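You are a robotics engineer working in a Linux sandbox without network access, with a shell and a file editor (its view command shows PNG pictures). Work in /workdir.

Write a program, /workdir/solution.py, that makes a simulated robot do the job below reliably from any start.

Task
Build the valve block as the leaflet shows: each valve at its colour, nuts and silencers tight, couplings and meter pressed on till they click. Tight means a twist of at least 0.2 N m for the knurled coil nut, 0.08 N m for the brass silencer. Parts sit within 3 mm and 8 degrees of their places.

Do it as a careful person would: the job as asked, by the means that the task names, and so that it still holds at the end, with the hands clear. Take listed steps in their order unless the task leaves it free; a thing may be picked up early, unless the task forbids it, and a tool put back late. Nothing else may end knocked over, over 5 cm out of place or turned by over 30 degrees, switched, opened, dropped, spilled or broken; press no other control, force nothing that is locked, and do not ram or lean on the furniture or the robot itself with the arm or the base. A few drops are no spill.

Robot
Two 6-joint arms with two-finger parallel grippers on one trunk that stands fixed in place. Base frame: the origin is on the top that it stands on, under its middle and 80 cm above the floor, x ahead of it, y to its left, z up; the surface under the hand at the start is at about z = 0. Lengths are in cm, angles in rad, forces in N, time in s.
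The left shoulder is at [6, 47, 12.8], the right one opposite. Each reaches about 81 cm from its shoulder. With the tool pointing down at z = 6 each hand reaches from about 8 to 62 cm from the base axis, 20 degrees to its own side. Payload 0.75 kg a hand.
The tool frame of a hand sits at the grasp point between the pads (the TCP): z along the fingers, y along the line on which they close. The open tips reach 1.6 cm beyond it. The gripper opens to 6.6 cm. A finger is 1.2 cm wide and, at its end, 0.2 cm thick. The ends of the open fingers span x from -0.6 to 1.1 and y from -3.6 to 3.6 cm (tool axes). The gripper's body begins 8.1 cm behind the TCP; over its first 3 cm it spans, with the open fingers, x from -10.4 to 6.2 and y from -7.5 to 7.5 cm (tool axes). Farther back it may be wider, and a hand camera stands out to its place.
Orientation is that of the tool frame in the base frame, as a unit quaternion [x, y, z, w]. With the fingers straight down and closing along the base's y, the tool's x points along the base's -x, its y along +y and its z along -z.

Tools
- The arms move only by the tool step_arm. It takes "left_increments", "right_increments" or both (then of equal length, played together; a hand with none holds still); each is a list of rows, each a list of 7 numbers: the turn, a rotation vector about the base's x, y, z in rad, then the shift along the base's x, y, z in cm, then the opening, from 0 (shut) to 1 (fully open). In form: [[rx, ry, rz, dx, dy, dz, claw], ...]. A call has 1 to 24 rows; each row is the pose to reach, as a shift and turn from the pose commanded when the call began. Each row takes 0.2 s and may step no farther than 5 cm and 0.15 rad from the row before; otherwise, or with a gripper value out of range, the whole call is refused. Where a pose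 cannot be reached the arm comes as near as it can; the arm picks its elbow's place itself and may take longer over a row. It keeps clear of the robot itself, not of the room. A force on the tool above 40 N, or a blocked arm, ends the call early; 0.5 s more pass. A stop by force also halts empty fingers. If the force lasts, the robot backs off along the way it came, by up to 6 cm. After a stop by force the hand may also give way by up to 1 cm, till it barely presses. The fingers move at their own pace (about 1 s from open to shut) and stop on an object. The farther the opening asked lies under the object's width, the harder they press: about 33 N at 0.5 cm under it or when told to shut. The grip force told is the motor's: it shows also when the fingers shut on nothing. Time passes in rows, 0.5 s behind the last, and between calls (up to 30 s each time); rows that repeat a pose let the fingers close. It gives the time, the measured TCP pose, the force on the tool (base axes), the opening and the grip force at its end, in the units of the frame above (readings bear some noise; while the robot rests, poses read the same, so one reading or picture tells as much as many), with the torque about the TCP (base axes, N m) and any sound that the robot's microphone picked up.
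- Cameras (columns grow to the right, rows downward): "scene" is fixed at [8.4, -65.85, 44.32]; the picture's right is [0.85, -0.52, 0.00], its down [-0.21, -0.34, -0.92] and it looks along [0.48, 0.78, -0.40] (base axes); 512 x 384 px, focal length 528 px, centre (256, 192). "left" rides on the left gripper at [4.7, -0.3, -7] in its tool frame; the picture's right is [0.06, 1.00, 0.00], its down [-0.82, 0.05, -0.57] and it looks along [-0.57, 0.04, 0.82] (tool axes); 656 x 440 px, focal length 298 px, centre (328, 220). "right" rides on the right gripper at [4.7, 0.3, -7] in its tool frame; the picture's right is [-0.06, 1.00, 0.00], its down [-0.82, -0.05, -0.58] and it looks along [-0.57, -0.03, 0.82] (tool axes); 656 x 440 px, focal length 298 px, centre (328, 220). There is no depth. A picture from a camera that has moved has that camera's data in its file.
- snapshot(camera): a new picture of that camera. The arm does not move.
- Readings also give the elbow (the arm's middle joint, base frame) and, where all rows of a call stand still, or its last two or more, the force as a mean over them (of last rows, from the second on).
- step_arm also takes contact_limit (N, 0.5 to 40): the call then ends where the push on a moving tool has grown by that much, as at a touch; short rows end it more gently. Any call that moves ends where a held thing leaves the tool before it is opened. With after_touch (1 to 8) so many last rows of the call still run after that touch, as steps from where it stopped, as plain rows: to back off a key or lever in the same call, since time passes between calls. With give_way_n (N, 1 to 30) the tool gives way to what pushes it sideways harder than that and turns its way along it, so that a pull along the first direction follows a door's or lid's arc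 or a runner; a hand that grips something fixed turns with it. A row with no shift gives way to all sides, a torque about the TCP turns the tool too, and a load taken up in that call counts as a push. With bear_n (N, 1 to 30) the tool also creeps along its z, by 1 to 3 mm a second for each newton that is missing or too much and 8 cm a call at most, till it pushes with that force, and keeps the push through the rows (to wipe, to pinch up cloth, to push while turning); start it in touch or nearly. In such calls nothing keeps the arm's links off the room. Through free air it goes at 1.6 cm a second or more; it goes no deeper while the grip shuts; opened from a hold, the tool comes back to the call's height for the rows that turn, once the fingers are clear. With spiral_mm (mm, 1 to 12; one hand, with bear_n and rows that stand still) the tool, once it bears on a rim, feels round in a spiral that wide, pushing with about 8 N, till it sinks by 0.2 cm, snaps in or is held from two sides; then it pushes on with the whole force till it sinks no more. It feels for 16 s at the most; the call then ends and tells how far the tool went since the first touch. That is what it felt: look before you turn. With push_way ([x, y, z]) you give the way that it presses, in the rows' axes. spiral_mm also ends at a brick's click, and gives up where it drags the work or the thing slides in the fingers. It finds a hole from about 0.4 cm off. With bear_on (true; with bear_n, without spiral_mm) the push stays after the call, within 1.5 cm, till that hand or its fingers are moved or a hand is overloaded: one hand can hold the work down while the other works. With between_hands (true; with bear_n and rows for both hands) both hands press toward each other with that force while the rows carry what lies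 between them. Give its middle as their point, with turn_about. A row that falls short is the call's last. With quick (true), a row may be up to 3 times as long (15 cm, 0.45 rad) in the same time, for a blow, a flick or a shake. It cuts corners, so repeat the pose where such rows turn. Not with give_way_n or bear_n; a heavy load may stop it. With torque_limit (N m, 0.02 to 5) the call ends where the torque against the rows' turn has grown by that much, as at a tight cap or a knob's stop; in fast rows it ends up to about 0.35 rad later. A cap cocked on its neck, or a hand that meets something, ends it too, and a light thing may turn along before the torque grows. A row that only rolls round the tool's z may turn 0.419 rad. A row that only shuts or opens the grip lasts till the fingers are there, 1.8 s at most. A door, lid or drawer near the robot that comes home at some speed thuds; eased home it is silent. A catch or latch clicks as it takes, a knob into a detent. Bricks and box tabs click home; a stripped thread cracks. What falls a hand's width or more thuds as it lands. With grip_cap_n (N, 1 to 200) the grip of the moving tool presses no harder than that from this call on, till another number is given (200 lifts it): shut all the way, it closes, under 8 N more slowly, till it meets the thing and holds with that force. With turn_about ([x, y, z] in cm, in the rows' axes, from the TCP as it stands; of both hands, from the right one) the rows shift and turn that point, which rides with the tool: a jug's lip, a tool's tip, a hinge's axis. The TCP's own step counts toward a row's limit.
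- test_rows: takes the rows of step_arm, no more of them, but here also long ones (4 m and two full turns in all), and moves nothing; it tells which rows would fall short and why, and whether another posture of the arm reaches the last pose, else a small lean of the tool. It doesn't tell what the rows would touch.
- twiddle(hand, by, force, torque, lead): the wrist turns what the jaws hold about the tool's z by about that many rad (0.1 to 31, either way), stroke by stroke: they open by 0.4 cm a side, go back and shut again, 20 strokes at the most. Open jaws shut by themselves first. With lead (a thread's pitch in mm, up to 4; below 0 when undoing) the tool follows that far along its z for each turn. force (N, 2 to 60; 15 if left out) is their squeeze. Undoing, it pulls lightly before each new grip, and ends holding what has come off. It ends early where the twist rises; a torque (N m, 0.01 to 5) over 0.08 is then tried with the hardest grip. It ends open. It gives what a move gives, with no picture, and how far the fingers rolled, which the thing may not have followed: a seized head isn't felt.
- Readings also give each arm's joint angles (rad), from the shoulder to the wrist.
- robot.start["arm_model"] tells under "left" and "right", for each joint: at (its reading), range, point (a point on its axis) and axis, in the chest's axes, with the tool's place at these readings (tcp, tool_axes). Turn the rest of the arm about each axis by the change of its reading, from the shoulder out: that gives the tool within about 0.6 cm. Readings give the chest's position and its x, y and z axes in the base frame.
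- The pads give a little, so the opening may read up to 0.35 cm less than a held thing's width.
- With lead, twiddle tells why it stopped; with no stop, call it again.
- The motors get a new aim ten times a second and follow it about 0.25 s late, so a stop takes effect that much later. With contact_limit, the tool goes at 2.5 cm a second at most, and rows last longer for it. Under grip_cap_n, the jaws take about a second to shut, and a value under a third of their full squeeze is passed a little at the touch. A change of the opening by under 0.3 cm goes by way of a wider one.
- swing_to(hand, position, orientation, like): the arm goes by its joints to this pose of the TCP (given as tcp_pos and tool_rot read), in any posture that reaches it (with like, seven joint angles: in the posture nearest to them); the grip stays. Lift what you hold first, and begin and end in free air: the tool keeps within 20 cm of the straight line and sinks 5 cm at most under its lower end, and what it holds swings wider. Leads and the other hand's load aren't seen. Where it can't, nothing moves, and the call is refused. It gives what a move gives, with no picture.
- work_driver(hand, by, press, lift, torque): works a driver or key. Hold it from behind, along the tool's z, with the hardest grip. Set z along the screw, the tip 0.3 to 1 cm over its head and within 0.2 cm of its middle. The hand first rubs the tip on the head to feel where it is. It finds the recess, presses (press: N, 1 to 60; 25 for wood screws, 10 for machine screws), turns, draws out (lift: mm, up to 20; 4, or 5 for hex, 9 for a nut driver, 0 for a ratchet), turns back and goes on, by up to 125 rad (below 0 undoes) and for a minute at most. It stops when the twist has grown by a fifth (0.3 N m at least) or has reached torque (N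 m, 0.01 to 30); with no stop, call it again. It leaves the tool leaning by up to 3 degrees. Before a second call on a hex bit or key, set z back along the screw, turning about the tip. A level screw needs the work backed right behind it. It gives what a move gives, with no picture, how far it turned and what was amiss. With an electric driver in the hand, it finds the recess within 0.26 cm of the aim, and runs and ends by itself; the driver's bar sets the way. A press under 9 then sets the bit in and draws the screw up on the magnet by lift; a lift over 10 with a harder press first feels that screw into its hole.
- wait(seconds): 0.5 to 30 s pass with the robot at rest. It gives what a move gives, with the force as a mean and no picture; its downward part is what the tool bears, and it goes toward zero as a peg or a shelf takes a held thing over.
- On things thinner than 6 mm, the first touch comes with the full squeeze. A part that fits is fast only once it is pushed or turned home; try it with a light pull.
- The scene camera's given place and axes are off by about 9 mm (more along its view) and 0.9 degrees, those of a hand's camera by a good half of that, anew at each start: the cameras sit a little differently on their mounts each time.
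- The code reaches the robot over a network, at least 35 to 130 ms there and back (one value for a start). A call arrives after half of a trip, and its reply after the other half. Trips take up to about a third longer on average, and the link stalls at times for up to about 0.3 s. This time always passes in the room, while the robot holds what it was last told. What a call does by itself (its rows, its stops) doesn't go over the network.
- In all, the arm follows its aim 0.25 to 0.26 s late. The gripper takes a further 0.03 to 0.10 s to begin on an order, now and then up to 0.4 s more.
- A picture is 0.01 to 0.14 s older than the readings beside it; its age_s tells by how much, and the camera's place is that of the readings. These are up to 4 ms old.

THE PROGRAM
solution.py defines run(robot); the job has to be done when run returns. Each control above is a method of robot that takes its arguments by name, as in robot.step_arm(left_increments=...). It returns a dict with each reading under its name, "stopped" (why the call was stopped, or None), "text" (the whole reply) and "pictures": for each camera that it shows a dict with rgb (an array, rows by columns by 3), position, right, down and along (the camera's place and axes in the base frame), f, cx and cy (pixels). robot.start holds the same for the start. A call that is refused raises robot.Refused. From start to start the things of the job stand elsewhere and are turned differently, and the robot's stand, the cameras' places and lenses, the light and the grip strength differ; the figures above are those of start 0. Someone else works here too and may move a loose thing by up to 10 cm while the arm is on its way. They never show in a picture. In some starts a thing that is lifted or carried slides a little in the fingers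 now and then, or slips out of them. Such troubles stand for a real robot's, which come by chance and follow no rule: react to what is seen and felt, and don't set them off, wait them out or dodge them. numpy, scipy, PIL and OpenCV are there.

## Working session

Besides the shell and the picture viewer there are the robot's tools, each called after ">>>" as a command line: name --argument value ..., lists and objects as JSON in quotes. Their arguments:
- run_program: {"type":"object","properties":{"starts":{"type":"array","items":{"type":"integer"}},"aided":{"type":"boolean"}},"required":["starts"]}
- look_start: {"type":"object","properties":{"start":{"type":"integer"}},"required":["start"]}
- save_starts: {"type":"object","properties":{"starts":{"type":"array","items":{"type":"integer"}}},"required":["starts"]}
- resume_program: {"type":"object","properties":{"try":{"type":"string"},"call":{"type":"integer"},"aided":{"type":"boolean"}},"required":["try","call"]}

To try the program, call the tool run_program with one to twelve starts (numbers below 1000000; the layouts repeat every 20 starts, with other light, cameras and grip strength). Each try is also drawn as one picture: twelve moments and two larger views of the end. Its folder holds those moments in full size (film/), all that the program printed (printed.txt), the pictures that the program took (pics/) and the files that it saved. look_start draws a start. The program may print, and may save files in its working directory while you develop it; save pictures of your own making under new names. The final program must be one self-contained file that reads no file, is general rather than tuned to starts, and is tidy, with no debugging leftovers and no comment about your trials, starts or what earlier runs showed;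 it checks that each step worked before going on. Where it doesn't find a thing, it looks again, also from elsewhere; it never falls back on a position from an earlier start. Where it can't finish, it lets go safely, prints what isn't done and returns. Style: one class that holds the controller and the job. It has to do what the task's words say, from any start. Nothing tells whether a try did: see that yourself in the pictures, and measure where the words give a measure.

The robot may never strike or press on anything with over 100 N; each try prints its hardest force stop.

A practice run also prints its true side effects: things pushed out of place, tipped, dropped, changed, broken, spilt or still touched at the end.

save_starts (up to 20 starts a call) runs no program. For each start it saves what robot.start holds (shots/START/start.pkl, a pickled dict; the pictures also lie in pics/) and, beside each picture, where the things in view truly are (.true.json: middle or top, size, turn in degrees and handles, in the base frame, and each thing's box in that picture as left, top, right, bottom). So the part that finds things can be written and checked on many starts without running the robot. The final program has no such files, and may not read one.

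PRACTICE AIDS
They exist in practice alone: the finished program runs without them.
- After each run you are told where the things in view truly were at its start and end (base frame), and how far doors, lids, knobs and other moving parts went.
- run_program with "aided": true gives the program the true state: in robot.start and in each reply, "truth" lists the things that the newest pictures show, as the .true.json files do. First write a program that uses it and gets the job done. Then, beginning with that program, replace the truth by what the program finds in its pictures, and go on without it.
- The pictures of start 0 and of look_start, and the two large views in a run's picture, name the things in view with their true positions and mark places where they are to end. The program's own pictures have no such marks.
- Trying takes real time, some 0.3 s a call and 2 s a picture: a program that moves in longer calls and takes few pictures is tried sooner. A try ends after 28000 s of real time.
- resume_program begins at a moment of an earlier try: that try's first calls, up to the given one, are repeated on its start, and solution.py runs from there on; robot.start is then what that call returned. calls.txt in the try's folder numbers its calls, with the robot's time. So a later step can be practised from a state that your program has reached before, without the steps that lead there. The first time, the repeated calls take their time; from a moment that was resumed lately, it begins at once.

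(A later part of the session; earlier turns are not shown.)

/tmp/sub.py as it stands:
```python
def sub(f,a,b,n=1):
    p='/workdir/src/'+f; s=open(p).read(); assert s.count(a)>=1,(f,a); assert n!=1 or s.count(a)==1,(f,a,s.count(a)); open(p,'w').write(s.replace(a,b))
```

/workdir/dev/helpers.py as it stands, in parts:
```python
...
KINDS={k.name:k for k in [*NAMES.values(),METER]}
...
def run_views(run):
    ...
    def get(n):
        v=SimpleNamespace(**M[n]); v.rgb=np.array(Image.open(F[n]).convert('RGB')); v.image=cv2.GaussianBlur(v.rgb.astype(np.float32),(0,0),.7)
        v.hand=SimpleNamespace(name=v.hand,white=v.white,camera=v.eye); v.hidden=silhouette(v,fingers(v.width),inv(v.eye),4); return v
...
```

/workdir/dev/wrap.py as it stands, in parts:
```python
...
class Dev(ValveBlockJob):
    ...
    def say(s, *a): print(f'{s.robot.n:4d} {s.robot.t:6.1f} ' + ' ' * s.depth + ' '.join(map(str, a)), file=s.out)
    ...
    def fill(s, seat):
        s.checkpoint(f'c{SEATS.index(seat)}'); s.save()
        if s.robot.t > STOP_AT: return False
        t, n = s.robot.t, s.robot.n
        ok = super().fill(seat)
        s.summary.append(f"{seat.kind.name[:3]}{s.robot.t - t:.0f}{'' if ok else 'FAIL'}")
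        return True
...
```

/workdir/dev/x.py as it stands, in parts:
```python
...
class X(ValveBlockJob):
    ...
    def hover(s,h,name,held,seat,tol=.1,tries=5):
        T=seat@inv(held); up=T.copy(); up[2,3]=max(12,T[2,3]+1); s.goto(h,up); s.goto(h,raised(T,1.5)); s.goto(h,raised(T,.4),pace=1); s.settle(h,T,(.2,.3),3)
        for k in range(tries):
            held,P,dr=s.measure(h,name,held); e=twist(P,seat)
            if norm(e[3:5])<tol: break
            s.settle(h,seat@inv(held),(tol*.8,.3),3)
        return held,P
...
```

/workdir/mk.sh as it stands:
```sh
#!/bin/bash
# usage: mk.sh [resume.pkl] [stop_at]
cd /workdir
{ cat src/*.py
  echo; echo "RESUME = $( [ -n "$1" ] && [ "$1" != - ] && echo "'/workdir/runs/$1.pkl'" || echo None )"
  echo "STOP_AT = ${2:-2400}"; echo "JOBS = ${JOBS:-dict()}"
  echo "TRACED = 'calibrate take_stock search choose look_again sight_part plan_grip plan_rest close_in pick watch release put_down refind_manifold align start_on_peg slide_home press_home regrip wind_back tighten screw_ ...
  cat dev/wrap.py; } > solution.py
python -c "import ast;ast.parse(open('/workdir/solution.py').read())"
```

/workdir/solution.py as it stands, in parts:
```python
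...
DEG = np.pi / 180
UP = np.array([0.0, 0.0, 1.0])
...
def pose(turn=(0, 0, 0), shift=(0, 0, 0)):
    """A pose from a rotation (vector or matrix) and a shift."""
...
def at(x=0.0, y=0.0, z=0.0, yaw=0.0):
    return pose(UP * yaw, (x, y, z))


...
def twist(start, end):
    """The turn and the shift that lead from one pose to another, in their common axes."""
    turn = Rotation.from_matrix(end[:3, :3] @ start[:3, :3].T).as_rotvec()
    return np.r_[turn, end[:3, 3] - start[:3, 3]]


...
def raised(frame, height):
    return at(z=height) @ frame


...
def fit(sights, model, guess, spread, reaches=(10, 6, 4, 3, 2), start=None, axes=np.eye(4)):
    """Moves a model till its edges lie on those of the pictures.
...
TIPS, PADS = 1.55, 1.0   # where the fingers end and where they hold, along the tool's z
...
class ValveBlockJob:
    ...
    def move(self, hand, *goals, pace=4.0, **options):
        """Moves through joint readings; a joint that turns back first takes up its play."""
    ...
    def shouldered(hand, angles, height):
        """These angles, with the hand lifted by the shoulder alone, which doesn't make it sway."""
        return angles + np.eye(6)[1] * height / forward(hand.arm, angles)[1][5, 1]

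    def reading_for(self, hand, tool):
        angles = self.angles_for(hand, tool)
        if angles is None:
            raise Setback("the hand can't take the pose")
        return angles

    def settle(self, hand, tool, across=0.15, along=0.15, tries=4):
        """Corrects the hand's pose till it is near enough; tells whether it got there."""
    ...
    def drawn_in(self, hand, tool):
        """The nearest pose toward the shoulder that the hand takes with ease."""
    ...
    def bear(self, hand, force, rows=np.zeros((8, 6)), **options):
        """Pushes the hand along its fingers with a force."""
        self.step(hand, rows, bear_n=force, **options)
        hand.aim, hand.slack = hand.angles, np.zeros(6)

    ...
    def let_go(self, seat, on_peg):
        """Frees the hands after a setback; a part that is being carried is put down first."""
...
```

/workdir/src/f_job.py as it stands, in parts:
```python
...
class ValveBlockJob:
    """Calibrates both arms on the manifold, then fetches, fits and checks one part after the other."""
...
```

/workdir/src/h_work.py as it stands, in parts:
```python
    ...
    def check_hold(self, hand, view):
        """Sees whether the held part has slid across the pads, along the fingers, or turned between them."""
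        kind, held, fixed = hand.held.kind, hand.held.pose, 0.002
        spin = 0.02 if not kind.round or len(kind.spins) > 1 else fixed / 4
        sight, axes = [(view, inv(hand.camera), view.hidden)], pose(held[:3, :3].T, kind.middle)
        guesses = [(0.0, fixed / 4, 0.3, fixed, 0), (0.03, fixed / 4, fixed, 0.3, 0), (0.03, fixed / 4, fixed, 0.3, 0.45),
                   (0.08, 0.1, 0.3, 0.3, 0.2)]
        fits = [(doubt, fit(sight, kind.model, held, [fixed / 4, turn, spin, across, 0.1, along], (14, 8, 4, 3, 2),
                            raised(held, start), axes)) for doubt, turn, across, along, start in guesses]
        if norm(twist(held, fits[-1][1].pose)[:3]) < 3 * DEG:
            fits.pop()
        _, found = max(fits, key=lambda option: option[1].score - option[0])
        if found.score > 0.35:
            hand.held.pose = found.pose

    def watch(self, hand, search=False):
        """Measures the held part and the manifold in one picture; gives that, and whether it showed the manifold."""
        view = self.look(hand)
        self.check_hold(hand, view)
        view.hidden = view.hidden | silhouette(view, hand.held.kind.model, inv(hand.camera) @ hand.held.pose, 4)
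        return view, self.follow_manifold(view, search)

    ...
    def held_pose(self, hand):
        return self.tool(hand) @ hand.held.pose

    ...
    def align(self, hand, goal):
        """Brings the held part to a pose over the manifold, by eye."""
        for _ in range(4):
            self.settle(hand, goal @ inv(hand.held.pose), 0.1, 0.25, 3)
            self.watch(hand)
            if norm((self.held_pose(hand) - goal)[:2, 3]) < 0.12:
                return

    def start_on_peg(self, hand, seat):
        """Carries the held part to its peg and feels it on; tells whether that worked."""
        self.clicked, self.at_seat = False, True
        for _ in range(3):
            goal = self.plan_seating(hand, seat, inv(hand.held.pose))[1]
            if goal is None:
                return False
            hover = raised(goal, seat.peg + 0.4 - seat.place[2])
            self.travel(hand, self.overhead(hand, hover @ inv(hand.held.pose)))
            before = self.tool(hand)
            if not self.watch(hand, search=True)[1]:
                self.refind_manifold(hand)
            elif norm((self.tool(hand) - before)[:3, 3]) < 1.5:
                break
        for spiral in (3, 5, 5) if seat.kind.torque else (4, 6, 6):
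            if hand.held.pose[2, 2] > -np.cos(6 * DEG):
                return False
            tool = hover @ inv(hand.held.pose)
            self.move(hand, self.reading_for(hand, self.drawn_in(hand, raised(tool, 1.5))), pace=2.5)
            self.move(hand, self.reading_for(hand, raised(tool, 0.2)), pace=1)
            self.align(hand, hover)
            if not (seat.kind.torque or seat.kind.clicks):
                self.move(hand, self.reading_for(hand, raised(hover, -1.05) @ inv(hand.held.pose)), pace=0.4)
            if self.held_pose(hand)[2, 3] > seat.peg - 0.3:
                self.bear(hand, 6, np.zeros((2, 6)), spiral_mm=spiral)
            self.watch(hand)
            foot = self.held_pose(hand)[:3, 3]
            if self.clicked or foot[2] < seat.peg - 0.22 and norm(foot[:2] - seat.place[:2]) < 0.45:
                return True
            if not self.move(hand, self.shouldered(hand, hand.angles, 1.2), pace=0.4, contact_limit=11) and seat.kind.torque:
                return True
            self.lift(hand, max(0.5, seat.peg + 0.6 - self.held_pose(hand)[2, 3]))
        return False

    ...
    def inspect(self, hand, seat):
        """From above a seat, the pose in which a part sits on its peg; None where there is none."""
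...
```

```bash
cd /workdir; cat src/e_find.py src/c_arm.py; cat dev/h.py
```

```text
# ---------------------------------------------------------------- finding things

def colour_map(image, tint):
    """How surely each pixel has a colour, from 0 to 1."""
    red, green, blue = np.moveaxis(image / (image.sum(2, keepdims=True) + 30), 2, 0)
    excess = {"red": (red - green - 0.15) / 0.1, "yellow": (np.minimum(red, green) - blue - 0.14) / 0.1,
              "blue": (blue - red - 0.1) / 0.1, "green": (green - red - 0.08) / 0.08}
    return excess[tint].clip(0, 1)


def find_manifold(view, camera, model):
    """Fits the manifold wherever a red, a yellow and a blue patch lie in a row, as its marks do."""
    patches = {}
    for tint in COLOUR_PLACES:
        pixels = (colour_map(view.image, tint) > 0.4) & ~view.hidden
        _, _, sizes, middles = cv2.connectedComponentsWithStats(pixels.astype(np.uint8))
        patches[tint] = middles[(sizes[:, 4] > 20) & (sizes[:, 4] < 2500)]
    guesses = []
    for ends in ((red, blue) for red in patches["red"] for blue in patches["blue"]):
        rays = np.c_[(ends - view.centre) / view.focal, np.ones(2)] @ camera[:3, :3].T
        rays /= -rays[:, 2:]
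        row = rays[1] - rays[0]
        middle = camera[:3, 3] + rays.mean(0) * (COLOUR_PLACES["blue"] - COLOUR_PLACES["red"]) / norm(row)
        gaps = norm(patches["yellow"] - project(view, apply(inv(camera), middle)), axis=1)
        if -2 < middle[2] < 10 and np.any(gaps < 0.12 * norm(ends[1] - ends[0])):
            marks = at(*middle, np.arctan2(row[1], row[0]) - np.pi / 2)
            guesses += [marks @ pose((0, lean, 0)) @ offset
                        for offset in (at(-MARK_X), at(6, 0, 1.1)) for lean in (0, -4 * DEG, 4 * DEG)]
    best, least = None, 0.64
    for guess in guesses:
        found = fit([(view, inv(camera), view.hidden)], model, guess, [0.1] * 3 + [3] * 3, (14, 8, 4, 2))
        if found.score > least and found.count > 200:
            best, least = found.pose, found.score
        if least > 0.75:
            break
    return best


def track_manifold(view, model):
    """Fits the manifold near the place where a view is expected to show it."""
    def from_start(start):
        found = fit([(view, inv(view.camera), view.hidden)], model, start, [1 * DEG] * 3 + [0.5] * 3, (12, 6, 3, 2))
        found.score *= found.count > 120
        return found

    found = from_start(np.eye(4))
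    if found.count > 80 and (found.score < 0.64 or norm(found.pose[:2, 3]) > 0.4):
        found = max(found, *(from_start(at(*start)) for start in ring(0.9, 0, corners=8)), key=lambda other: other.score)
    return found.pose if found.score > 0.55 else None


HUES = {"grey": (0, 0, 0.075), "green": (-0.21, 0.147, 0.16), "red": (0.45, 0.027, 0.25),
        "yellow": (0.092, 0.343, 0.15), "blue": (-0.17, -0.23, 0.22), "brass": (0.15, 0.17, 0.09),
        "bench": (0.058, 0.072, 0.075)}


def in_sight(view, points):
    """The pixels of those points that a view shows."""
    seen = apply(inv(view.camera), points)
    pixels = project(view, seen).round().astype(int)
    pixels = pixels[(seen[:, 2] > 1) & np.all((pixels >= 0) & (pixels < view.image.shape[1::-1]), 1)]
    return pixels[~view.hidden[pixels[:, 1], pixels[:, 0]]]


def colours_at(view, points):
    columns, rows = in_sight(view, points).T
    return view.image[rows, columns]


def likeness(view, hue, pixels):
    """How surely these pixels have a hue, from 0 to 1."""
    colours = cv2.remap(view.image, pixels.astype(np.float32), None, cv2.INTER_LINEAR) / view.hand.white
    shares = -np.diff(colours, axis=2) / (colours.sum(2, keepdims=True) + 15)
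    return np.clip(2.2 * (1 - np.hypot(*(shares[..., k] - HUES[hue][k] for k in (0, 1))) / HUES[hue][2]), 0, 1)


def sampled(picture, pixels):
    return cv2.remap(picture.astype(np.float32), pixels, None, cv2.INTER_NEAREST)


def roughness(view):
    """How surely there are edges round each pixel, from 0 to 1."""
    brightness = np.log(view.image.mean(2) + 20)
    return (np.abs(cv2.Laplacian(cv2.GaussianBlur(brightness, (0, 0), 1), -1)) * 120 - 0.5).clip(0, 1)


def spots(views, kind, scene, middle, size):
    """The places where the views show a patch of a kind's hue and size, best first.

    On the grey top of the manifold, a grey part shows by its edges instead.
    """
    cell, sums, corners = 0.2, 0, kind.painted
    grid = np.dstack(np.meshgrid(*(np.arange(-side / 2, side / 2, cell) + mid for side, mid in zip(size, middle))))
    floor = np.where(outside(BLOCK, grid).T < 0, BLOCK[4], MAT[4]) - 0.3
    grid = np.dstack([grid, floor + (corners[:, 2].max() + corners[:, 2].mean()) / 2]).astype(np.float32)
    for view in views:
        seen = cv2.transform(grid, inv(view.camera)[:3])
        pixels = project(view, seen).astype(np.float32)
        known = [shape for shape in scene if kind.hue in ("grey", shape.tint)]
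        clear, sure = ~silhouette(view, known, inv(view.camera), 4), likeness(view, kind.hue, pixels)
        if kind.hue == "grey":
            top = cv2.erode(silhouette(view, scene[1:2], inv(view.camera)).astype(np.uint8), np.ones((9, 9))) > 0
            top &= ~silhouette(view, scene[2:], inv(view.camera), 5)
            clear, sure = clear | top, np.where(sampled(top, pixels), sampled(roughness(view), pixels), sure)
        weight = sampled(clear & ~view.hidden, pixels) / np.sum(seen ** 2, 2) ** 3
        sums = sums + np.array([sure * weight, weight])
    share = sums[0] / np.maximum(sums[1], 1e-20)
    radius = norm(corners[:, :2], axis=1).max() / cell
    response = cv2.GaussianBlur(share, (0, 0), 0.6 * radius) - cv2.GaussianBlur(share, (0, 0), 1.5 * radius)
    peaks = (response == cv2.dilate(response, np.ones((2 * int(radius) + 1,) * 2))) & (response > 0.22)
    return grid[peaks][np.argsort(-response[peaks])].astype(float)


def attitudes(kind):
    """The turns in which a kind may lie: first the likely ones, then the rest."""
    def turned(count, *tilts):
        return [at(yaw=yaw) @ pose(np.array(tilt) * DEG) for tilt in tilts for yaw in np.arange(count) * 2 * np.pi / count]

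    if not kind.round:
        return turned(24, (0, 0, 0)), turned(20, (90, 0, 0), (-90, 0, 0), (0, 90, 0), (0, -90, 0))
    standing = [at(yaw=yaw * DEG) for yaw in kind.spins]
    return standing, turned(8, (0, 22, 0)) + turned(20, (0, 50, 0), (0, 90, 0)) + turned(1, (0, 180, 0))


def foot_of(kind, frame):
    return apply(frame, kind.corners)[:, 2].min()


def rested(view, kind, frame, level):
    """Slides a part along the line of sight till it rests on a level."""
    ray = apply(frame, kind.middle) - view.camera[:3, 3]
    return at(*ray * (level - foot_of(kind, frame)) / ray[2]) @ frame


def snapped(view, kind, frame, span):
    """Shifts a part across the picture, by up to span, to where it meets the most edges; gives their share too."""
    seen = inv(view.camera) @ frame
    edges = outline(view, kind.model, seen, view.hidden)
    if len(edges.points) < 12:
        return 0.0, frame
    scale = view.focal / apply(seen, kind.middle)[2]
    shifts = np.mgrid[-span:span:11j, -span:span:11j].reshape(2, -1).T
    pixels = project(view, apply(seen, edges.points[::2]))[:, None] + shifts * scale
    inner, outer = (cv2.remap(view.image, (pixels + side * edges.normals[::2, None]).astype(np.float32), None,
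                              cv2.INTER_LINEAR, borderMode=cv2.BORDER_REPLICATE) for side in (-1.5, 1.5))
    strength = edge_strength(inner - outer, edges.tints[::2]).clip(0)
    shares = edges.weights[::2] @ (strength / (strength + 12)) / edges.weights[::2].sum()
    return shares.max(), at(*view.camera[:3, :2] @ shifts[shares.argmax()]) @ frame


def unevenness(view, points):
    """How much the brightness varies along a ring of points."""
    brightness = np.log(colours_at(view, points).mean(1) + 20)
    return np.abs(brightness - np.roll(brightness, 2)).sum() / (len(brightness) + 1)


def merit_of(view, kind, found):
    """Rates a fit by its edges, and by the kind's hue lying inside its outline and not round it.

    A nut that stands the right way up also shows a plain top.
    """
    seen = inv(view.camera) @ found.pose
    scale = view.focal / apply(seen, kind.middle)[2]
    steps = np.arange(-36, 37) * scale / 10
    pixels = (np.dstack(np.meshgrid(steps, steps)) + project(view, apply(seen, kind.middle))).astype(np.float32)
    patch = SimpleNamespace(image=pixels, focal=view.focal * 10 / scale, centre=(view.centre - pixels[0, 0]) * 10 / scale)
    clear = sampled(~view.hidden, pixels)
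    hue = likeness(view, kind.hue, pixels) * clear
    inside = silhouette(patch, [face(kind.painted)], seen)
    around = silhouette(patch, kind.model, seen, 5) & ~silhouette(patch, kind.model, seen, 1)
    filled = hue[inside].sum() / (clear[inside].sum() + 1)
    spilt = 0.04 if kind.hue == "grey" and found.level == BLOCK[4] else hue[around].sum() / (hue[inside].sum() + 1)
    uneven = unevenness(view, apply(found.pose, ring(0.85, 1.45))) if kind is NUT and found.pose[2, 2] > 0.5 else 0
    return found.score * min(1, 0.2 + filled) / (1 + 5 * spilt + 5 * max(0, uneven - 0.05))


def fit_resting(view, kind, guess, level, reaches):
    """Fits a part that rests on a level."""
    guess = rested(view, kind, guess, level)
    found = fit([(view, inv(view.camera), view.hidden)], kind.model, guess, [0.06, 0.06, 0.2, 0.3, 0.3, 0.006],
                reaches, axes=pose(guess[:3, :3].T, kind.middle))
    found.level = level
    found.merit = merit_of(view, kind, found)
    return found


def identify(view, kind, spot, levels, thorough=True):
    """The best fit of a kind at a spot. Other attitudes are tried where the upright one leaves doubt."""
    reach = round(view.focal / norm(spot - view.camera[:3, 3]) * 0.15) + 2
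    patch = at(z=-(kind.painted[:, 2].max() + kind.painted[:, 2].min()) / 2)

    def best_of(guesses, span, keep):
        starts = [(*snapped(view, kind, rested(view, kind, guess, level), span), level) for guess, level in guesses]
        starts = sorted(starts, key=lambda start: -start[0])[:keep]
        fits = sorted((fit_resting(view, kind, guess, level, (reach, 3)) for _, guess, level in starts),
                      key=lambda found: -found.merit)
        return max((fit_resting(view, kind, found.pose, found.level, (3, 2)) for found in fits[:3]),
                   key=lambda found: found.merit)

    def polished(best):
        for _ in range(3):
            middle = at(*apply(best.pose, kind.middle))
            nudges = [pose(step * 13 * DEG) for step in np.r_[np.eye(3), -np.eye(3), np.zeros((1, 3))]]
            other = best_of([(middle @ nudge @ inv(middle) @ best.pose, level) for nudge in nudges for level in levels], 0.3, 5)
            if other.merit < best.merit + 0.02:
                break
            best = other
        return best

    likely, unlikely = ([(at(*spot) @ turn @ patch, level) for turn in turns for level in levels] for turns in attitudes(kind))
    best = best_of(likely, 0.45, 6)
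    if thorough and best.merit < 0.85:
        best = polished(best)
    if thorough and best.merit < 0.7:
        other = polished(best_of(unlikely, 0.6, 12))
        if other.merit > best.merit + 0.04:
            best = other
    return best


# ---------------------------------------------------------------- arm kinematics

JOINTS = [0, 1, 3, 4, 5, 6]
WRIST = np.array([0.0, 0.0, -20.0])   # in tool axes
REACH, EASY_REACH = 60.1, 58.8   # from the shoulder to the wrist, with the elbow still a little bent


def arm_of(start, name):
    """The joint axes of an arm, from the robot's own description."""
    model = start["arm_model"][name]
    chest = pose(Rotation.from_matrix(np.transpose(start["chest axes"])).as_matrix(), start["chest position"])
    axes = np.array(model["axis"], float)[JOINTS] @ chest[:3, :3].T
    tool = pose(Rotation.from_matrix(np.transpose(model["tool_axes"])).as_matrix(), model["tcp"])
    return SimpleNamespace(home=np.array(model["at"])[JOINTS], limits=np.array(model["range"])[JOINTS],
                           axes=axes / norm(axes, axis=1)[:, None], tool=chest @ tool,
                           points=apply(chest, np.array(model["point"])[JOINTS]))


def forward(arm, angles):
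    """The tool's pose and the twist of the tool for each radian of each joint."""
    frame, axes, points = np.eye(4), [], []
    for axis, point, angle in zip(arm.axes, arm.points, angles - arm.home):
        axes.append(frame[:3, :3] @ axis)
        points.append(apply(frame, point))
        turn = cv2.Rodrigues(axis * angle)[0]
        frame = frame @ pose(turn, point - turn @ point)
    frame = frame @ arm.tool
    return frame, np.c_[axes, np.cross(axes, frame[:3, 3] - points)].T


def inverse(arm, frame, angles):
    """The joint angles for a pose, nearest to the given ones; None where there are none."""
    for _ in range(40):
        now, jacobian = forward(arm, angles)
        error = twist(now, frame)
        if np.abs(error).max() < 1e-4:
            return angles
        step = np.linalg.lstsq(jacobian, error, rcond=None)[0]
        angles = angles + step * min(1, 0.5 / np.abs(step).max())
    return None


def wrist_offset(arm, tool):
    return apply(tool, WRIST) - arm.points[1]


def stretch(arm, tool):
    return norm(wrist_offset(arm, tool))


def posture(arm, tool):
    """The joint angles for a pose with the elbow up; None where it is out of reach."""
    wrist, home = wrist_offset(arm, tool), wrist_offset(arm, arm.tool)
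    if norm(wrist) > REACH:
        return None
    seed = arm.home.copy()
    seed[0] += np.arctan2(np.cross(home, wrist)[2], home[:2] @ wrist[:2]) * arm.axes[0, 2]
    turned, jacobian = forward(arm, seed)
    seed[5] += twist(turned, tool)[:3] @ jacobian[:3, 5]
    return inverse(arm, tool, seed)
"dev helpers: loads the source pieces into one namespace"
import glob,pickle,sys,os,time
_src=os.environ.get('SRC') or '/workdir/dev/all.py'
if not os.environ.get('SRC'):
    _t=''.join(open(f).read() for f in sorted(glob.glob('/workdir/src/*.py')))
    if not os.path.exists(_src) or open(_src).read()!=_t: open(_src,'w').write(_t)
exec(compile(open(_src).read(),_src,'exec'))
exec(open('/workdir/dev/helpers.py').read())
```

```bash
cd /workdir; cat > /tmp/p1.py <<'EOF'
exec(open('/tmp/sub.py').read())
sub('h_work.py','''        guesses = [(0.0, fixed / 4, 0.3, fixed, 0), (0.03, fixed / 4, fixed, 0.3, 0), (0.03, fixed / 4, fixed, 0.3, 0.45),
                   (0.08, 0.1, 0.3, 0.3, 0.2)]
        fits = [(doubt, fit(sight, kind.model, held, [fixed / 4, turn, spin, across, 0.1, along], (14, 8, 4, 3, 2),
                            raised(held, start), axes)) for doubt, turn, across, along, start in guesses]
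        if norm(twist(held, fits[-1][1].pose)[:3]) < 3 * DEG:
            fits.pop()
        _, found = max(fits, key=lambda option: option[1].score - option[0])
        if found.score > 0.35:
            hand.held.pose = found.pose
''','''
        def rated(doubt, turn, across, along, start):
            found = fit(sight, kind.model, held, [fixed / 4, turn, spin, across, 0.1, along], (14, 8, 4, 3, 2), start @ held, axes)
            needless = turn > fixed and abs(twist(held, found.pose)[1]) < 3 * DEG
            return found.score - doubt - needless, found.pose

        fits = [rated(0, fixed / 4, 0.3, fixed, np.eye(4))]
        fits += [rated(0.03, fixed / 4, fixed, 0.3, at(z=slid)) for slid in (0, 0.45)]
        fits += [rated(0.08, 0.1, 0.3, 0.3, pose((0, lean * DEG, 0), UP * (PADS + 0.2)) @ at(z=-PADS)) for lean in (0, -14, 14)]
        score, found = max(fits, key=lambda option: option[0])
        if score > 0.33:
            hand.held.pose = found
''')
sub('h_work.py','''        """Brings the held part to a pose over the manifold, by eye."""
        for _ in range(4):
            self.settle(hand, goal @ inv(hand.held.pose), 0.1, 0.25, 3)
            self.watch(hand)
            if norm((self.held_pose(hand) - goal)[:2, 3]) < 0.12:
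                return
''','''        """Brings the held part to a pose over the manifold, by eye."""
        for _ in range(4):
            self.settle(hand, goal @ inv(hand.held.pose), 0.1, 0.25, 3)
            self.watch(hand)
            if self.askew(hand) or norm((self.held_pose(hand) - goal)[:2, 3]) < 0.12:
                return

    @staticmethod
    def askew(hand):
        """Whether the held part has turned between the pads."""
        return hand.held.pose[2, 2] > -np.cos(6 * DEG)

    def feel_for_peg(self, hand, seat, hover, spiral):
        """Lowers the held part onto its peg, and feels round where it lands on the rim; tells whether it went on."""
        self.move(hand, self.reading_for(hand, raised(hover, -1.05) @ inv(hand.held.pose)), pace=0.4)
        if seat.kind.torque:
            self.bear(hand, 6)
        groping = self.held_pose(hand)[2, 3] > seat.peg - 0.3
        if groping:
            self.bear(hand, 6, np.zeros((2, 6)), spiral_mm=spiral)
        self.watch(hand)
        foot = self.held_pose(hand)[:3, 3]
        if self.clicked or foot[2] < seat.peg - 0.22 and norm(foot[:2] - seat.place[:2]) < 0.45:
            if groping and not self.askew(hand):
                self.settle(hand, raised(hover, foot[2] - hover[2, 3]) @ inv(hand.held.pose), 0.15, 0.3, 2)
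            return True
        caught = not self.move(hand, self.shouldered(hand, hand.angles, 1.2), pace=0.4, contact_limit=11)
        return caught and seat.kind.torque > 0
''')
sub('h_work.py','''            if hand.held.pose[2, 2] > -np.cos(6 * DEG):
                return False
            tool = hover @ inv(hand.held.pose)
            self.move(hand, self.reading_for(hand, self.drawn_in(hand, raised(tool, 1.5))), pace=2.5)
            self.move(hand, self.reading_for(hand, raised(tool, 0.2)), pace=1)
            self.align(hand, hover)
            if not (seat.kind.torque or seat.kind.clicks):
                self.move(hand, self.reading_for(hand, raised(hover, -1.05) @ inv(hand.held.pose)), pace=0.4)
            if self.held_pose(hand)[2, 3] > seat.peg - 0.3:
                self.bear(hand, 6, np.zeros((2, 6)), spiral_mm=spiral)
            self.watch(hand)
            foot = self.held_pose(hand)[:3, 3]
            if self.clicked or foot[2] < seat.peg - 0.22 and norm(foot[:2] - seat.place[:2]) < 0.45:
                return True
            if not self.move(hand, self.shouldered(hand, hand.angles, 1.2), pace=0.4, contact_limit=11) and seat.kind.torque:
                return True
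            self.lift''','''            if not self.askew(hand):
                tool = hover @ inv(hand.held.pose)
                self.move(hand, self.reading_for(hand, self.drawn_in(hand, raised(tool, 1.5))), pace=2.5)
                self.move(hand, self.reading_for(hand, raised(tool, 0.2)), pace=1)
                self.align(hand, hover)
            if self.askew(hand):
                break
            if self.feel_for_peg(hand, seat, hover, spiral):
                return True
            self.lift''')
EOF
python /tmp/p1.py; sed -i "s/align start_on_peg/align start_on_peg feel_for_peg/" mk.sh; ./mk.sh; python -m pyflakes solution.py 2>&1 | head; cat dev/helpers.py | head -60; ls runs | tail -20; ls tools
```

```text
python3.13: No module named pyflakes
sys.path.insert(0,'/workdir/tools')
from mont import mont
np.set_printoptions(precision=2,suppress=True,linewidth=200)
def draw(view,frame,edges,sc=2,im=None,gamma=.7):
    if im is None: im=cv2.resize((255*(np.clip(view.image,0,255)/255.)**gamma).astype(np.uint8),None,fx=sc,fy=sc,interpolation=cv2.INTER_CUBIC)
    for u,e,w in zip(project(view,apply(frame,edges.points)),edges.miss,edges.sharp):
        cv2.circle(im,(int((u[0]+.5)*sc),int((u[1]+.5)*sc)),1,(0,255,0) if abs(e)<.9 and w>.3 else (255,0,255) if w>.3 else (0,120,255),-1)
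    return im
def load(run): return pickle.load(open(f'/workdir/runs/{run}/log.pkl','rb'))
def views(run):
    D=load(run); V=[]
    for d in D['views']:
        v=SimpleNamespace(**d); v.image=v.image.astype(np.float32); v.hidden=silhouette(v,fingers(v.width),inv(v.eye),4); V.append(v)
    return D,V
NAMES={'valve gasket':GASKET,'solenoid coil':COIL,'knurled coil nut':NUT,'outlet coupling':COUPLING,'brass silencer':SILENCER,**{k.name:k for k in VALVES.values()}}
KINDS={k.name:k for k in [*NAMES.values(),METER]}
def wviews(run):
    D,V=views(run); H={}
    for hand in('left','right'):
        G=np.vstack([colours_at(v,np.array([[x,y,0] for x in(-5.5,-3.5,-1.5,2.4) for y in(-9,-3,3,9)])) for v in V[:20] if v.hand==hand]); G=G[G.max(1)<235]
        H[hand]=SimpleNamespace(name=hand,white=np.median(G/G.mean(1,keepdims=True),0))
    for v in V: v.hand=H[v.hand]
    T={}
    for v in V:
        for t in v.truth or []:
            if not any(k[0]==t['name'] and norm(np.array(k[1])-t['centre'])<.8 for k in T): T[t['name'],tuple(t['centre'])]=t
    D['truth']=list(T.values())
    for t in D['truth']: t['c']=apply(D['base'],t['centre']); t['kind']=NAMES.get(t['name'],METER if 'meter' in t['name'] else None)
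    return D,V
RUNS=sorted(r.split('/')[-1] for r in glob.glob('/workdir/runs/015_*'))
def run_views(run):
    "the views of a dev try, by call number"
    from PIL import Image
    d=f'/workdir/runs/{run}'; L=pickle.load(open(d+'/views.pkl','rb'))['views']
    calls=[int(l.split()[0]) for l in open(d+'/calls.txt') if 'snapshot' in l]
    files=sorted((f for f in glob.glob(d+'/pics/*.png') if int(f.split('/')[-1].split('_')[0])>0),key=lambda f:int(f.split('/')[-1].split('_')[0]))
    F=dict(zip(calls[::-1],files[::-1])); M={m['n']:m for m in L}
    def get(n):
        v=SimpleNamespace(**M[n]); v.rgb=np.array(Image.open(F[n]).convert('RGB')); v.image=cv2.GaussianBlur(v.rgb.astype(np.float32),(0,0),.7)
        v.hand=SimpleNamespace(name=v.hand,white=v.white,camera=v.eye); v.hidden=silhouette(v,fingers(v.width),inv(v.eye),4); return v
    get.meta=M; return get
015_start130
015_start131
015_start132
015_start133
015_start135
015_start136
015_start139
016_start0
017_start200
017_start201
017_start202
017_start203
017_start204
017_start205
017_start206
017_start210
017_start211
017_start212
017_start213
017_start216
__pycache__
ba0.py
ba1.py
ba2.py
close.py
coil.py
col.py
col2.py
conv.py
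d1.py
d2.py
d3.py
f0.py
f1.py
f2.py
f3.py
k5.py
k6.py
kin1.py
kin2.py
kin3.py
kin4.py
lay.py
m1.py
m2.py
m3.py
mont.py
n1.py
n2.py
n3.py
ortho.py
p0.py
p1.py
p2.py
plan.py
pv.py
reach.py
showlog.py
smoke.py
sv.py
t1.py
zoom.py
```

```bash
cd /workdir; cat tools/smoke.py; nproc; free -g | head -2; df -h /workdir | tail -1; du -sh runs
```

```text
"replays the first calls of a try with a fake kinematic robot, to catch plain errors"
import subprocess
print(subprocess.run('python -m pyflakes /workdir/solution.py 2>/dev/null || python -m py_compile /workdir/solution.py',shell=True,capture_output=True,text=True).stdout)
2
               total        used        free      shared  buff/cache   available
Mem:               3           0           3           0           0           3
/dev/vda        252G  4.2G   77G   6% /
2.5G	runs
```

```bash
cd /workdir; cat > tools/lint.py <<'EOF'
"undefined globals, unknown self attributes, wrong argument counts, unused names"
import ast,glob,builtins,symtable,re,sys
src=''.join(open(f).read() for f in sorted(glob.glob('/workdir/src/*.py')))
tree=ast.parse(src); ns={}; exec(src,ns)
def walk(t):
    for s in t.get_symbols():
        if s.is_global() and s.is_referenced() and s.get_name() not in ns and not hasattr(builtins,s.get_name()): print('undefined',s.get_name(),'in',t.get_name())
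        if t.get_type()=='function' and s.is_local() and not s.is_referenced() and not s.get_name().startswith(('_','.')) and s.get_name()!='self' and not any(s.get_name() in [x.get_name() for x in c.get_symbols()] for c in t.get_children()): print('unused',s.get_name(),'in',t.get_name())
    for c in t.get_children(): walk(c)
walk(symtable.symtable(src,'s','exec'))
import inspect
C=ns['ValveBlockJob']; st={n.attr for n in ast.walk(tree) if isinstance(n,ast.Attribute) and isinstance(n.ctx,ast.Store)}
for n in ast.walk(tree):
    if isinstance(n,ast.Attribute) and isinstance(n.value,ast.Name) and n.value.id=='self' and not hasattr(C,n.attr) and n.attr not in st: print('no attr',n.attr,n.lineno)
    if isinstance(n,ast.Call) and not any(isinstance(a,ast.Starred) for a in n.args) and all(k.arg for k in n.keywords):
        f=None;extra=0
        if isinstance(n.func,ast.Name) and inspect.isfunction(ns.get(n.func.id)): f=ns[n.func.id]
        if isinstance(n.func,ast.Attribute) and isinstance(n.func.value,ast.Name) and n.func.value.id=='self' and hasattr(C,n.func.attr):
            f=getattr(C,n.func.attr); extra=not isinstance(C.__dict__[n.func.attr],staticmethod)
        if f:
            try: inspect.signature(f).bind(*[0]*(len(n.args)+extra),**{k.arg:0 for k in n.keywords})
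            except TypeError as e: print('call',f.__name__,n.lineno,e)
for name in [k for k in ns if not k.startswith('__')]+[k for k in C.__dict__ if not k.startswith('__')]:
    if len(re.findall(r'\b'+name+r'\b',src))<2: print('never used',name)
print('lines',src.count('\n'),'longest',max(map(len,src.split('\n'))))
EOF
python tools/lint.py
cat > /tmp/t.py <<'EOF'
exec(open('/workdir/dev/h.py').read())
g=run_views('017_start211')
J=ValveBlockJob.__new__(ValveBlockJob)
for n,m in g.meta.items():
    if m['held'] and 'watch' in m['tag']:
        v=g(n); k=KINDS[m['held'][0]]
        hand=SimpleNamespace(camera=v.eye,held=SimpleNamespace(kind=k,pose=m['held'][1]))
        t=time.time(); J.check_hold(hand,v)
        print(n,k.name,twist(m['held'][1],hand.held.pose)*[57,57,57,1,1,1],'tilt',round(np.degrees(np.arccos(-hand.held.pose[2,2])),1),round(time.time()-t,2))
EOF
python /tmp/t.py
```

```text
undefined tint in top
unused width in fingers
unused wedge in fingers
unused knuckle in fingers
unused root in fingers
unused marks in find_manifold
unused count in turned
unused span in best_of
unused middle in polished
unused things in note
unused start in play
unused tool in lift
unused start in roll
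unused mean in calibrate_camera
unused others in sight_part
unused thorough in sight_part
unused bodies in clear_views
unused area in take_stock
unused rank in take_stock
unused thorough in take_stock
unused least in take_stock
unused near in obstacles
unused without in obstacles
unused seat in press_home
unused spin in inspect
unused screens in inspect
lines 1649 longest 135
62 coupling [ 0.   -0.   -0.   -0.    0.01 -0.  ] tilt 0.0 0.06
68 coupling [ 0.  0. -0.  0. -0.  0.] tilt 0.0 0.06
70 coupling [ 0.   16.63  0.    0.46 -0.   -0.11] tilt 16.7 0.05
76 coupling [ 0.   15.78 -0.    0.54 -0.02 -0.1 ] tilt 15.9 0.05
80 coupling [ 0.  0. -0.  0. -0.  0.] tilt 15.8 0.05
82 coupling [-0.    0.    0.   -0.04  0.    0.  ] tilt 15.8 0.05
97 coupling [-0.   -0.    0.   -0.    0.02  0.65] tilt 0.0 0.06
100 coupling [ 0.   -0.    0.   -0.01 -0.    0.  ] tilt 0.0 0.05
102 coupling [ 0.    0.   -0.   -0.03  0.    0.  ] tilt 0.0 0.05
115 coupling [ 0.   -0.   -0.    0.04  0.02  0.  ] tilt 0.0 0.05
118 coupling [-0. -0.  0.  0.  0.  0.] tilt 0.0 0.05
120 coupling [ 0. -0. -0. -0. -0.  0.] tilt 0.0 0.05
122 coupling [ 0.    3.88 -0.    0.05 -0.01  0.08] tilt 3.9 0.05
140 meter [ 0.   -0.    0.   -0.05 -0.   -0.  ] tilt 0.0 0.06
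143 meter [ 0.  0.  0.  0.  0. -0.] tilt 0.0 0.06
145 meter [-0.    0.   -0.   -0.02 -0.01 -0.  ] tilt 0.0 0.06
158 silencer [0. 0. 0. 0. 0. 0.] tilt 0.0 0.05
160 silencer [0. 0. 0. 0. 0. 0.] tilt 19.9 0.05
174 silencer [ 0.    0.   -0.14  0.02 -0.01 -0.  ] tilt 0.0 0.05
177 silencer [ 0.    0.   -0.11  0.   -0.01 -0.  ] tilt 0.0 0.05
179 silencer [ 0.    0.    0.11 -0.02 -0.   -0.  ] tilt 0.0 0.05
```

```bash
cd /workdir; python - <<'EOF'
p='dev/wrap.py'; s=open(p).read()
s=s.replace("""        ok = super().fill(seat)
""","""        try: ok = super().fill(seat)
        except Exception:
            ok = False; print(traceback.format_exc()[-500:]); s.say(traceback.format_exc()); s.let_go(seat, True)
""")
open(p,'w').write(s)
EOF
cp -r src dev/src_v3; ./mk.sh - 1900; tail -5 solution.py; grep -n "^STOP_AT\|^JOBS\|^RESUME" solution.py
```

```text
    globals()['print'] = lambda *a, **k: builtins.print(*a, **k) if k else quiet(*a)
    try: s.run()
    except SystemExit: builtins.print('CUT OFF')
    except Exception: traceback.print_exc(); s.say(traceback.format_exc())
    finally: s.save(); builtins.print(' '.join(s.summary), 'cpu', round(time.process_time()), 'MB', resource.getrusage(0).ru_maxrss // 1024)
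1651:RESUME = None
1652:STOP_AT = 1900
1653:JOBS = dict()
```

>>> run_program --starts '[300,302,303,305,306,308,310,311,312,313,315,319]' --aided true

```text
start 300: the program ran to its end; ended at 2052 s after 1498 calls; force stops 0; side effects: valve silencer0 is still touched; picture: runs/018_start300/film.png
truly, at the start (base frame, cm): valve gasket middle [47.1, 31.0, 3.3], turned -90.0 degrees; blue valve middle [33.6, 24.0, 3.6], turned -90.0 degrees; solenoid coil middle [25.2, 15.6, 3.6], turned -3.0 degrees; valve gasket middle [47.1, 24.5, 3.3], turned -90.0 degrees; yellow valve middle [46.2, 37.9, 2.7], turned 2.0 degrees; solenoid coil middle [55.5, 23.5, 2.7], turned 85.0 degrees; valve gasket middle [47.1, 18.0, 3.3], turned -90.0 degrees; red valve middle [31.2, 30.1, 3.6], turned -118.0 degrees; solenoid coil middle [56.4, 3.7, 2.7], turned 174.0 degrees; knurled coil nut middle [55.1, -3.0, 2.1], turned 32.0 degrees; outlet coupling middle [42.3, -1.2, 3.6], turned 26.0 degrees; knurled coil nut middle [52.2, -16.5, 2.1], turned -11.0 degrees; outlet coupling middle [43.3, -13.8, 3.6], turned -4.0 degrees; knurled coil nut middle [52.6, -21.2, 2.1], turned -89.0 degrees; outlet coupling middle [40.0, -22.1, 3.6], turned -90.0 degrees; brass silencer middle [33.5, -17.8, 3.8], turned 98.0 degrees
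truly, at the end (base frame, cm): valve gasket middle [40.8, 5.2, 4.8], turned -111.0 degrees; blue valve middle [40.8, 5.2, 6.4], turned -112.0 degrees; solenoid coil middle [40.7, 5.3, 9.0], turned -7.0 degrees; valve gasket middle [38.7, -0.5, 4.8], turned -111.0 degrees; yellow valve middle [38.7, -0.4, 6.4], turned -111.0 degrees; solenoid coil middle [38.7, -0.4, 9.0], turned 80.0 degrees; valve gasket middle [36.7, -6.1, 4.8], turned -111.0 degrees; red valve middle [36.6, -6.1, 6.4], turned -111.0 degrees; solenoid coil middle [36.6, -6.0, 9.0], turned 139.0 degrees; knurled coil nut middle [40.7, 5.2, 11.0], turned -26.0 degrees; outlet coupling middle [43.7, -1.9, 3.6], turned 24.0 degrees; knurled coil nut middle [38.6, -0.4, 11.0], turned -77.0 degrees; knurled coil nut middle [36.6, -6.1, 11.0], turned 164.0 degrees; outlet coupling middle [32.3, -4.5, 6.1], turned -111.0 degrees; brass silencer middle [30.7, -10.1, 6.0], turned 81.0 degrees; brass silencer middle [35.6, -11.9, 6.0], turned -52.0 degrees
439 nut: it slipped out of the fingers
450 nut: it slipped out of the fingers
464 nut: it slipped out of the fingers
487 nut: it slipped out of the fingers
501 nut: it slipped out of the fingers
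514 nut: it slipped out of the fingers
667 nut: it slipped out of the fingers
702 nut: it slipped out of the fingers
704 nut: no hand reaches the seat
706 nut: no hand reaches the seat
708 nut: no hand reaches the seat
710 nut: no hand reaches the seat
712 nut: no hand reaches the seat
714 nut: no hand reaches the seat
716 nut: no hand reaches the seat
854 nut: it slipped out of the fingers
869 nut: it slipped out of the fingers
880 nut: it slipped out of the fingers
901 nut: it slipped out of the fingers
913 nut: it slipped out of the fingers
924 nut: it slipped out of the fingers
937 nut: it slipped out of the fingers
950 nut: it slipped out of the fingers
956 nut: the hand can't take the pose
983 coupling: no hand can get at it
985 coupling: no hand can get at it
987 coupling: no hand can get at it
989 coupling: no hand can get at it
991 coupling: no hand can get at it
993 coupling: no hand can get at it
995 coupling: no hand can get at it
997 coupling: no hand can get at it
999 coupling: no hand can get at it
1021 coupling: no hand can get at it
1023 coupling: no hand can get at it
1025 coupling: no hand can get at it
1027 coupling: no hand can get at it
1029 coupling: no hand can get at it
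1031 coupling: no hand can get at it
1033 coupling: no hand can get at it
1035 coupling: no hand can get at it
1037 coupling: no hand can get at it
1128 silencer: it slipped out of the fingers
1163 silencer: it slipped out of the fingers
1194 silencer: it slipped out of the fingers
1207 silencer: it slipped out of the fingers
1307 silencer: it slipped out of the fingers
1321 silencer: it slipped out of the fingers
1333 silencer: it slipped out of the fingers
CUT OFF
gas35 gas63 gas31 blu23 red62 yel36 coi23 coi62 coi37 nut302 nut240FAIL nut348FAIL cou52FAIL cou24 cou26FAIL sil448 cpu 100 MB 201

start 302: the program ran to its end; ended at 1932 s after 1389 calls; force stops 0; side effects: none; picture: runs/018_start302/film.png
truly, at the start (base frame, cm): valve gasket middle [47.1, 21.0, 3.3], turned -90.0 degrees; blue valve middle [30.8, 15.3, 3.6], turned 176.0 degrees; solenoid coil middle [25.4, 4.8, 3.6], turned 180.0 degrees; valve gasket middle [47.1, 14.5, 3.3], turned -90.0 degrees; yellow valve middle [37.0, 25.9, 3.4], turned -161.0 degrees; solenoid coil middle [28.2, -29.2, 3.6], turned 53.0 degrees; valve gasket middle [47.1, 8.0, 3.3], turned -90.0 degrees; red valve middle [25.9, 17.2, 3.6], turned 178.0 degrees; solenoid coil middle [53.1, -14.7, 2.8], turned 92.0 degrees; knurled coil nut middle [44.3, -14.7, 3.0], turned -115.0 degrees; outlet coupling middle [40.0, -22.5, 3.6], turned -90.0 degrees; knurled coil nut middle [42.7, -26.4, 3.0], turned -35.0 degrees; outlet coupling middle [36.4, -24.4, 3.6], turned -160.0 degrees; knurled coil nut middle [44.5, -31.7, 3.0], turned -176.0 degrees; outlet coupling middle [35.7, -33.2, 3.6], turned -59.0 degrees; brass silencer middle [26.8, -24.0, 3.8], turned 127.0 degrees
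truly, at the end (base frame, cm): valve gasket middle [36.4, 0.7, 4.8], turned -105.0 degrees; blue valve middle [36.4, 0.8, 6.4], turned -105.0 degrees; solenoid coil middle [36.4, 0.8, 9.0], turned 179.0 degrees; valve gasket middle [35.0, -5.1, 4.8], turned -104.0 degrees; yellow valve middle [34.9, -5.1, 6.4], turned -105.0 degrees; solenoid coil middle [33.4, -10.9, 9.0], turned 18.0 degrees; valve gasket middle [33.5, -10.9, 4.8], turned -105.0 degrees; red valve middle [33.5, -10.9, 6.4], turned -104.0 degrees; solenoid coil middle [34.9, -5.0, 9.0], turned 66.0 degrees; knurled coil nut middle [36.4, 0.7, 11.0], turned -159.0 degrees; outlet coupling middle [30.5, -3.9, 6.1], turned -119.0 degrees; knurled coil nut middle [34.9, -5.1, 11.0], turned -78.0 degrees; outlet coupling middle [29.0, -9.8, 6.1], turned 140.0 degrees; knurled coil nut middle [33.5, -10.9, 11.0], turned 122.0 degrees; outlet coupling middle [31.9, 1.9, 6.1], turned -80.0 degrees; brass silencer middle [33.1, -16.8, 6.0], turned 166.0 degrees
131 gasket: there is no free spot for it
170 gasket: the fingers didn't get hold of it
419 coil: it slipped out of the fingers
607 nut: it slipped out of the fingers
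622 nut: it slipped out of the fingers
634 nut: it slipped out of the fingers
646 nut: it slipped out of the fingers
851 nut: it slipped out of the fingers
864 nut: it slipped out of the fingers
880 nut: it slipped out of the fingers
892 nut: it slipped out of the fingers
924 nut: it slipped out of the fingers
940 nut: it slipped out of the fingers
972 nut: it slipped out of the fingers
983 nut: it slipped out of the fingers
1000 nut: it slipped out of the fingers
1170 silencer: it slipped out of the fingers
1367 silencer: it slipped out of the fingers
1389 Not done: meter
gas57 gas48 gas113 blu59 red57 yel61 coi32 coi28 coi99 nut260 nut153 nut336FAIL cou66 cou31 cou30 sil204 sil240 cpu 124 MB 199

start 303: the program ran to its end; ended at 2051 s after 1422 calls; force stops 0; side effects: none; picture: runs/018_start303/film.png
truly, at the start (base frame, cm): valve gasket middle [47.0, 36.0, 3.3], turned -90.0 degrees; blue valve middle [33.5, 29.0, 3.6], turned -90.0 degrees; solenoid coil middle [53.5, -3.8, 2.7], turned 1.0 degrees; valve gasket middle [47.0, 29.5, 3.3], turned -90.0 degrees; yellow valve middle [41.5, 44.6, 2.7], turned -162.0 degrees; solenoid coil middle [53.3, 7.0, 2.7], turned -33.0 degrees; valve gasket middle [47.0, 23.0, 3.3], turned -90.0 degrees; red valve middle [34.0, 37.2, 3.6], turned -44.0 degrees; solenoid coil middle [53.2, 22.1, 2.7], turned -99.0 degrees; knurled coil nut middle [44.3, -2.8, 3.0], turned 16.0 degrees; outlet coupling middle [38.4, -7.2, 3.6], turned -63.0 degrees; knurled coil nut middle [43.8, -8.1, 3.0], turned -119.0 degrees; outlet coupling middle [39.1, -12.9, 3.6], turned -5.0 degrees; knurled coil nut middle [51.2, -15.3, 2.6], turned 117.0 degrees; outlet coupling middle [36.0, -16.6, 3.6],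 turned 44.0 degrees; brass silencer middle [29.2, -10.6, 3.8], turned 9.0 degrees
truly, at the end (base frame, cm): valve gasket middle [41.0, 12.2, 4.8], turned -113.0 degrees; blue valve middle [41.0, 12.1, 6.4], turned -114.0 degrees; solenoid coil middle [38.7, 6.6, 9.0], turned -20.0 degrees; valve gasket middle [36.4, 1.1, 4.8], turned -113.0 degrees; yellow valve middle [38.7, 6.6, 6.4], turned -113.0 degrees; solenoid coil middle [36.3, 1.1, 9.0], turned 45.0 degrees; valve gasket middle [38.7, 6.6, 4.8], turned -113.0 degrees; red valve middle [36.3, 1.1, 6.4], turned -114.0 degrees; solenoid coil middle [41.0, 12.1, 9.0], turned -104.0 degrees; knurled coil nut middle [41.0, 12.1, 11.0], turned -91.0 degrees; outlet coupling middle [37.3, 13.6, 6.9], turned -47.0 degrees; knurled coil nut middle [36.3, 1.1, 11.0], turned -114.0 degrees; outlet coupling middle [39.2, 35.9, 3.6], turned -16.0 degrees; knurled coil nut middle [38.6, 6.6, 11.0], turned 92.0 degrees; outlet coupling middle [36.3, -17.4, 3.6], turned 44.0 degrees; brass silencer middle [29.6, -11.4, 3.8], turned 9.0 degrees
413 nut: it slipped out of the fingers
424 nut: it slipped out of the fingers
439 nut: it slipped out of the fingers
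451 nut: it slipped out of the fingers
466 nut: it slipped out of the fingers
479 nut: it slipped out of the fingers
494 nut: it slipped out of the fingers
509 nut: it slipped out of the fingers
524 nut: it slipped out of the fingers
776 nut: it slipped out of the fingers
791 nut: it slipped out of the fingers
803 nut: it slipped out of the fingers
814 nut: it slipped out of the fingers
827 nut: it slipped out of the fingers
848 nut: it slipped out of the fingers
859 nut: it slipped out of the fingers
872 nut: it slipped out of the fingers
899 nut: it slipped out of the fingers
971 coupling: it isn't to be seen on its peg
1011 coupling: it is no longer where it was seen
1313 coupling: it is no longer where it was seen
CUT OFF
gas42 gas30 gas27 blu27 red29 yel37 coi45 coi54 coi67 nut349FAIL nut216 nut376FAIL cpu 160 MB 222

start 305: the program ran to its end; ended at 1913 s after 1221 calls; force stops 3, the hardest at 40 N; side effects: none; picture: runs/018_start305/film.png
truly, at the start (base frame, cm): valve gasket middle [42.1, 36.0, 3.3], turned -90.0 degrees; blue valve middle [24.3, 29.8, 3.6], turned 169.0 degrees; solenoid coil middle [50.0, 29.0, 2.7], turned 119.0 degrees; valve gasket middle [42.1, 29.5, 3.3], turned -90.0 degrees; yellow valve middle [39.1, 44.0, 2.7], turned -84.0 degrees; solenoid coil middle [49.0, -18.1, 2.7], turned 153.0 degrees; valve gasket middle [42.1, 23.0, 3.3], turned -90.0 degrees; red valve middle [32.9, 38.3, 3.6], turned 86.0 degrees; solenoid coil middle [50.9, 8.8, 2.7], turned -156.0 degrees; knurled coil nut middle [49.3, -3.2, 2.1], turned -77.0 degrees; outlet coupling middle [35.7, 2.0, 3.6], turned -54.0 degrees; knurled coil nut middle [44.7, -8.0, 3.0], turned -46.0 degrees; outlet coupling middle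 [36.9, -12.1, 3.6], turned 93.0 degrees; knurled coil nut middle [41.5, -16.5, 3.0], turned -90.0 degrees; outlet coupling middle [35.0, -17.1, 3.6], turned -90.0 degrees; brass silencer middle [25.4, -7.8, 3.8], turned -71.0 degrees
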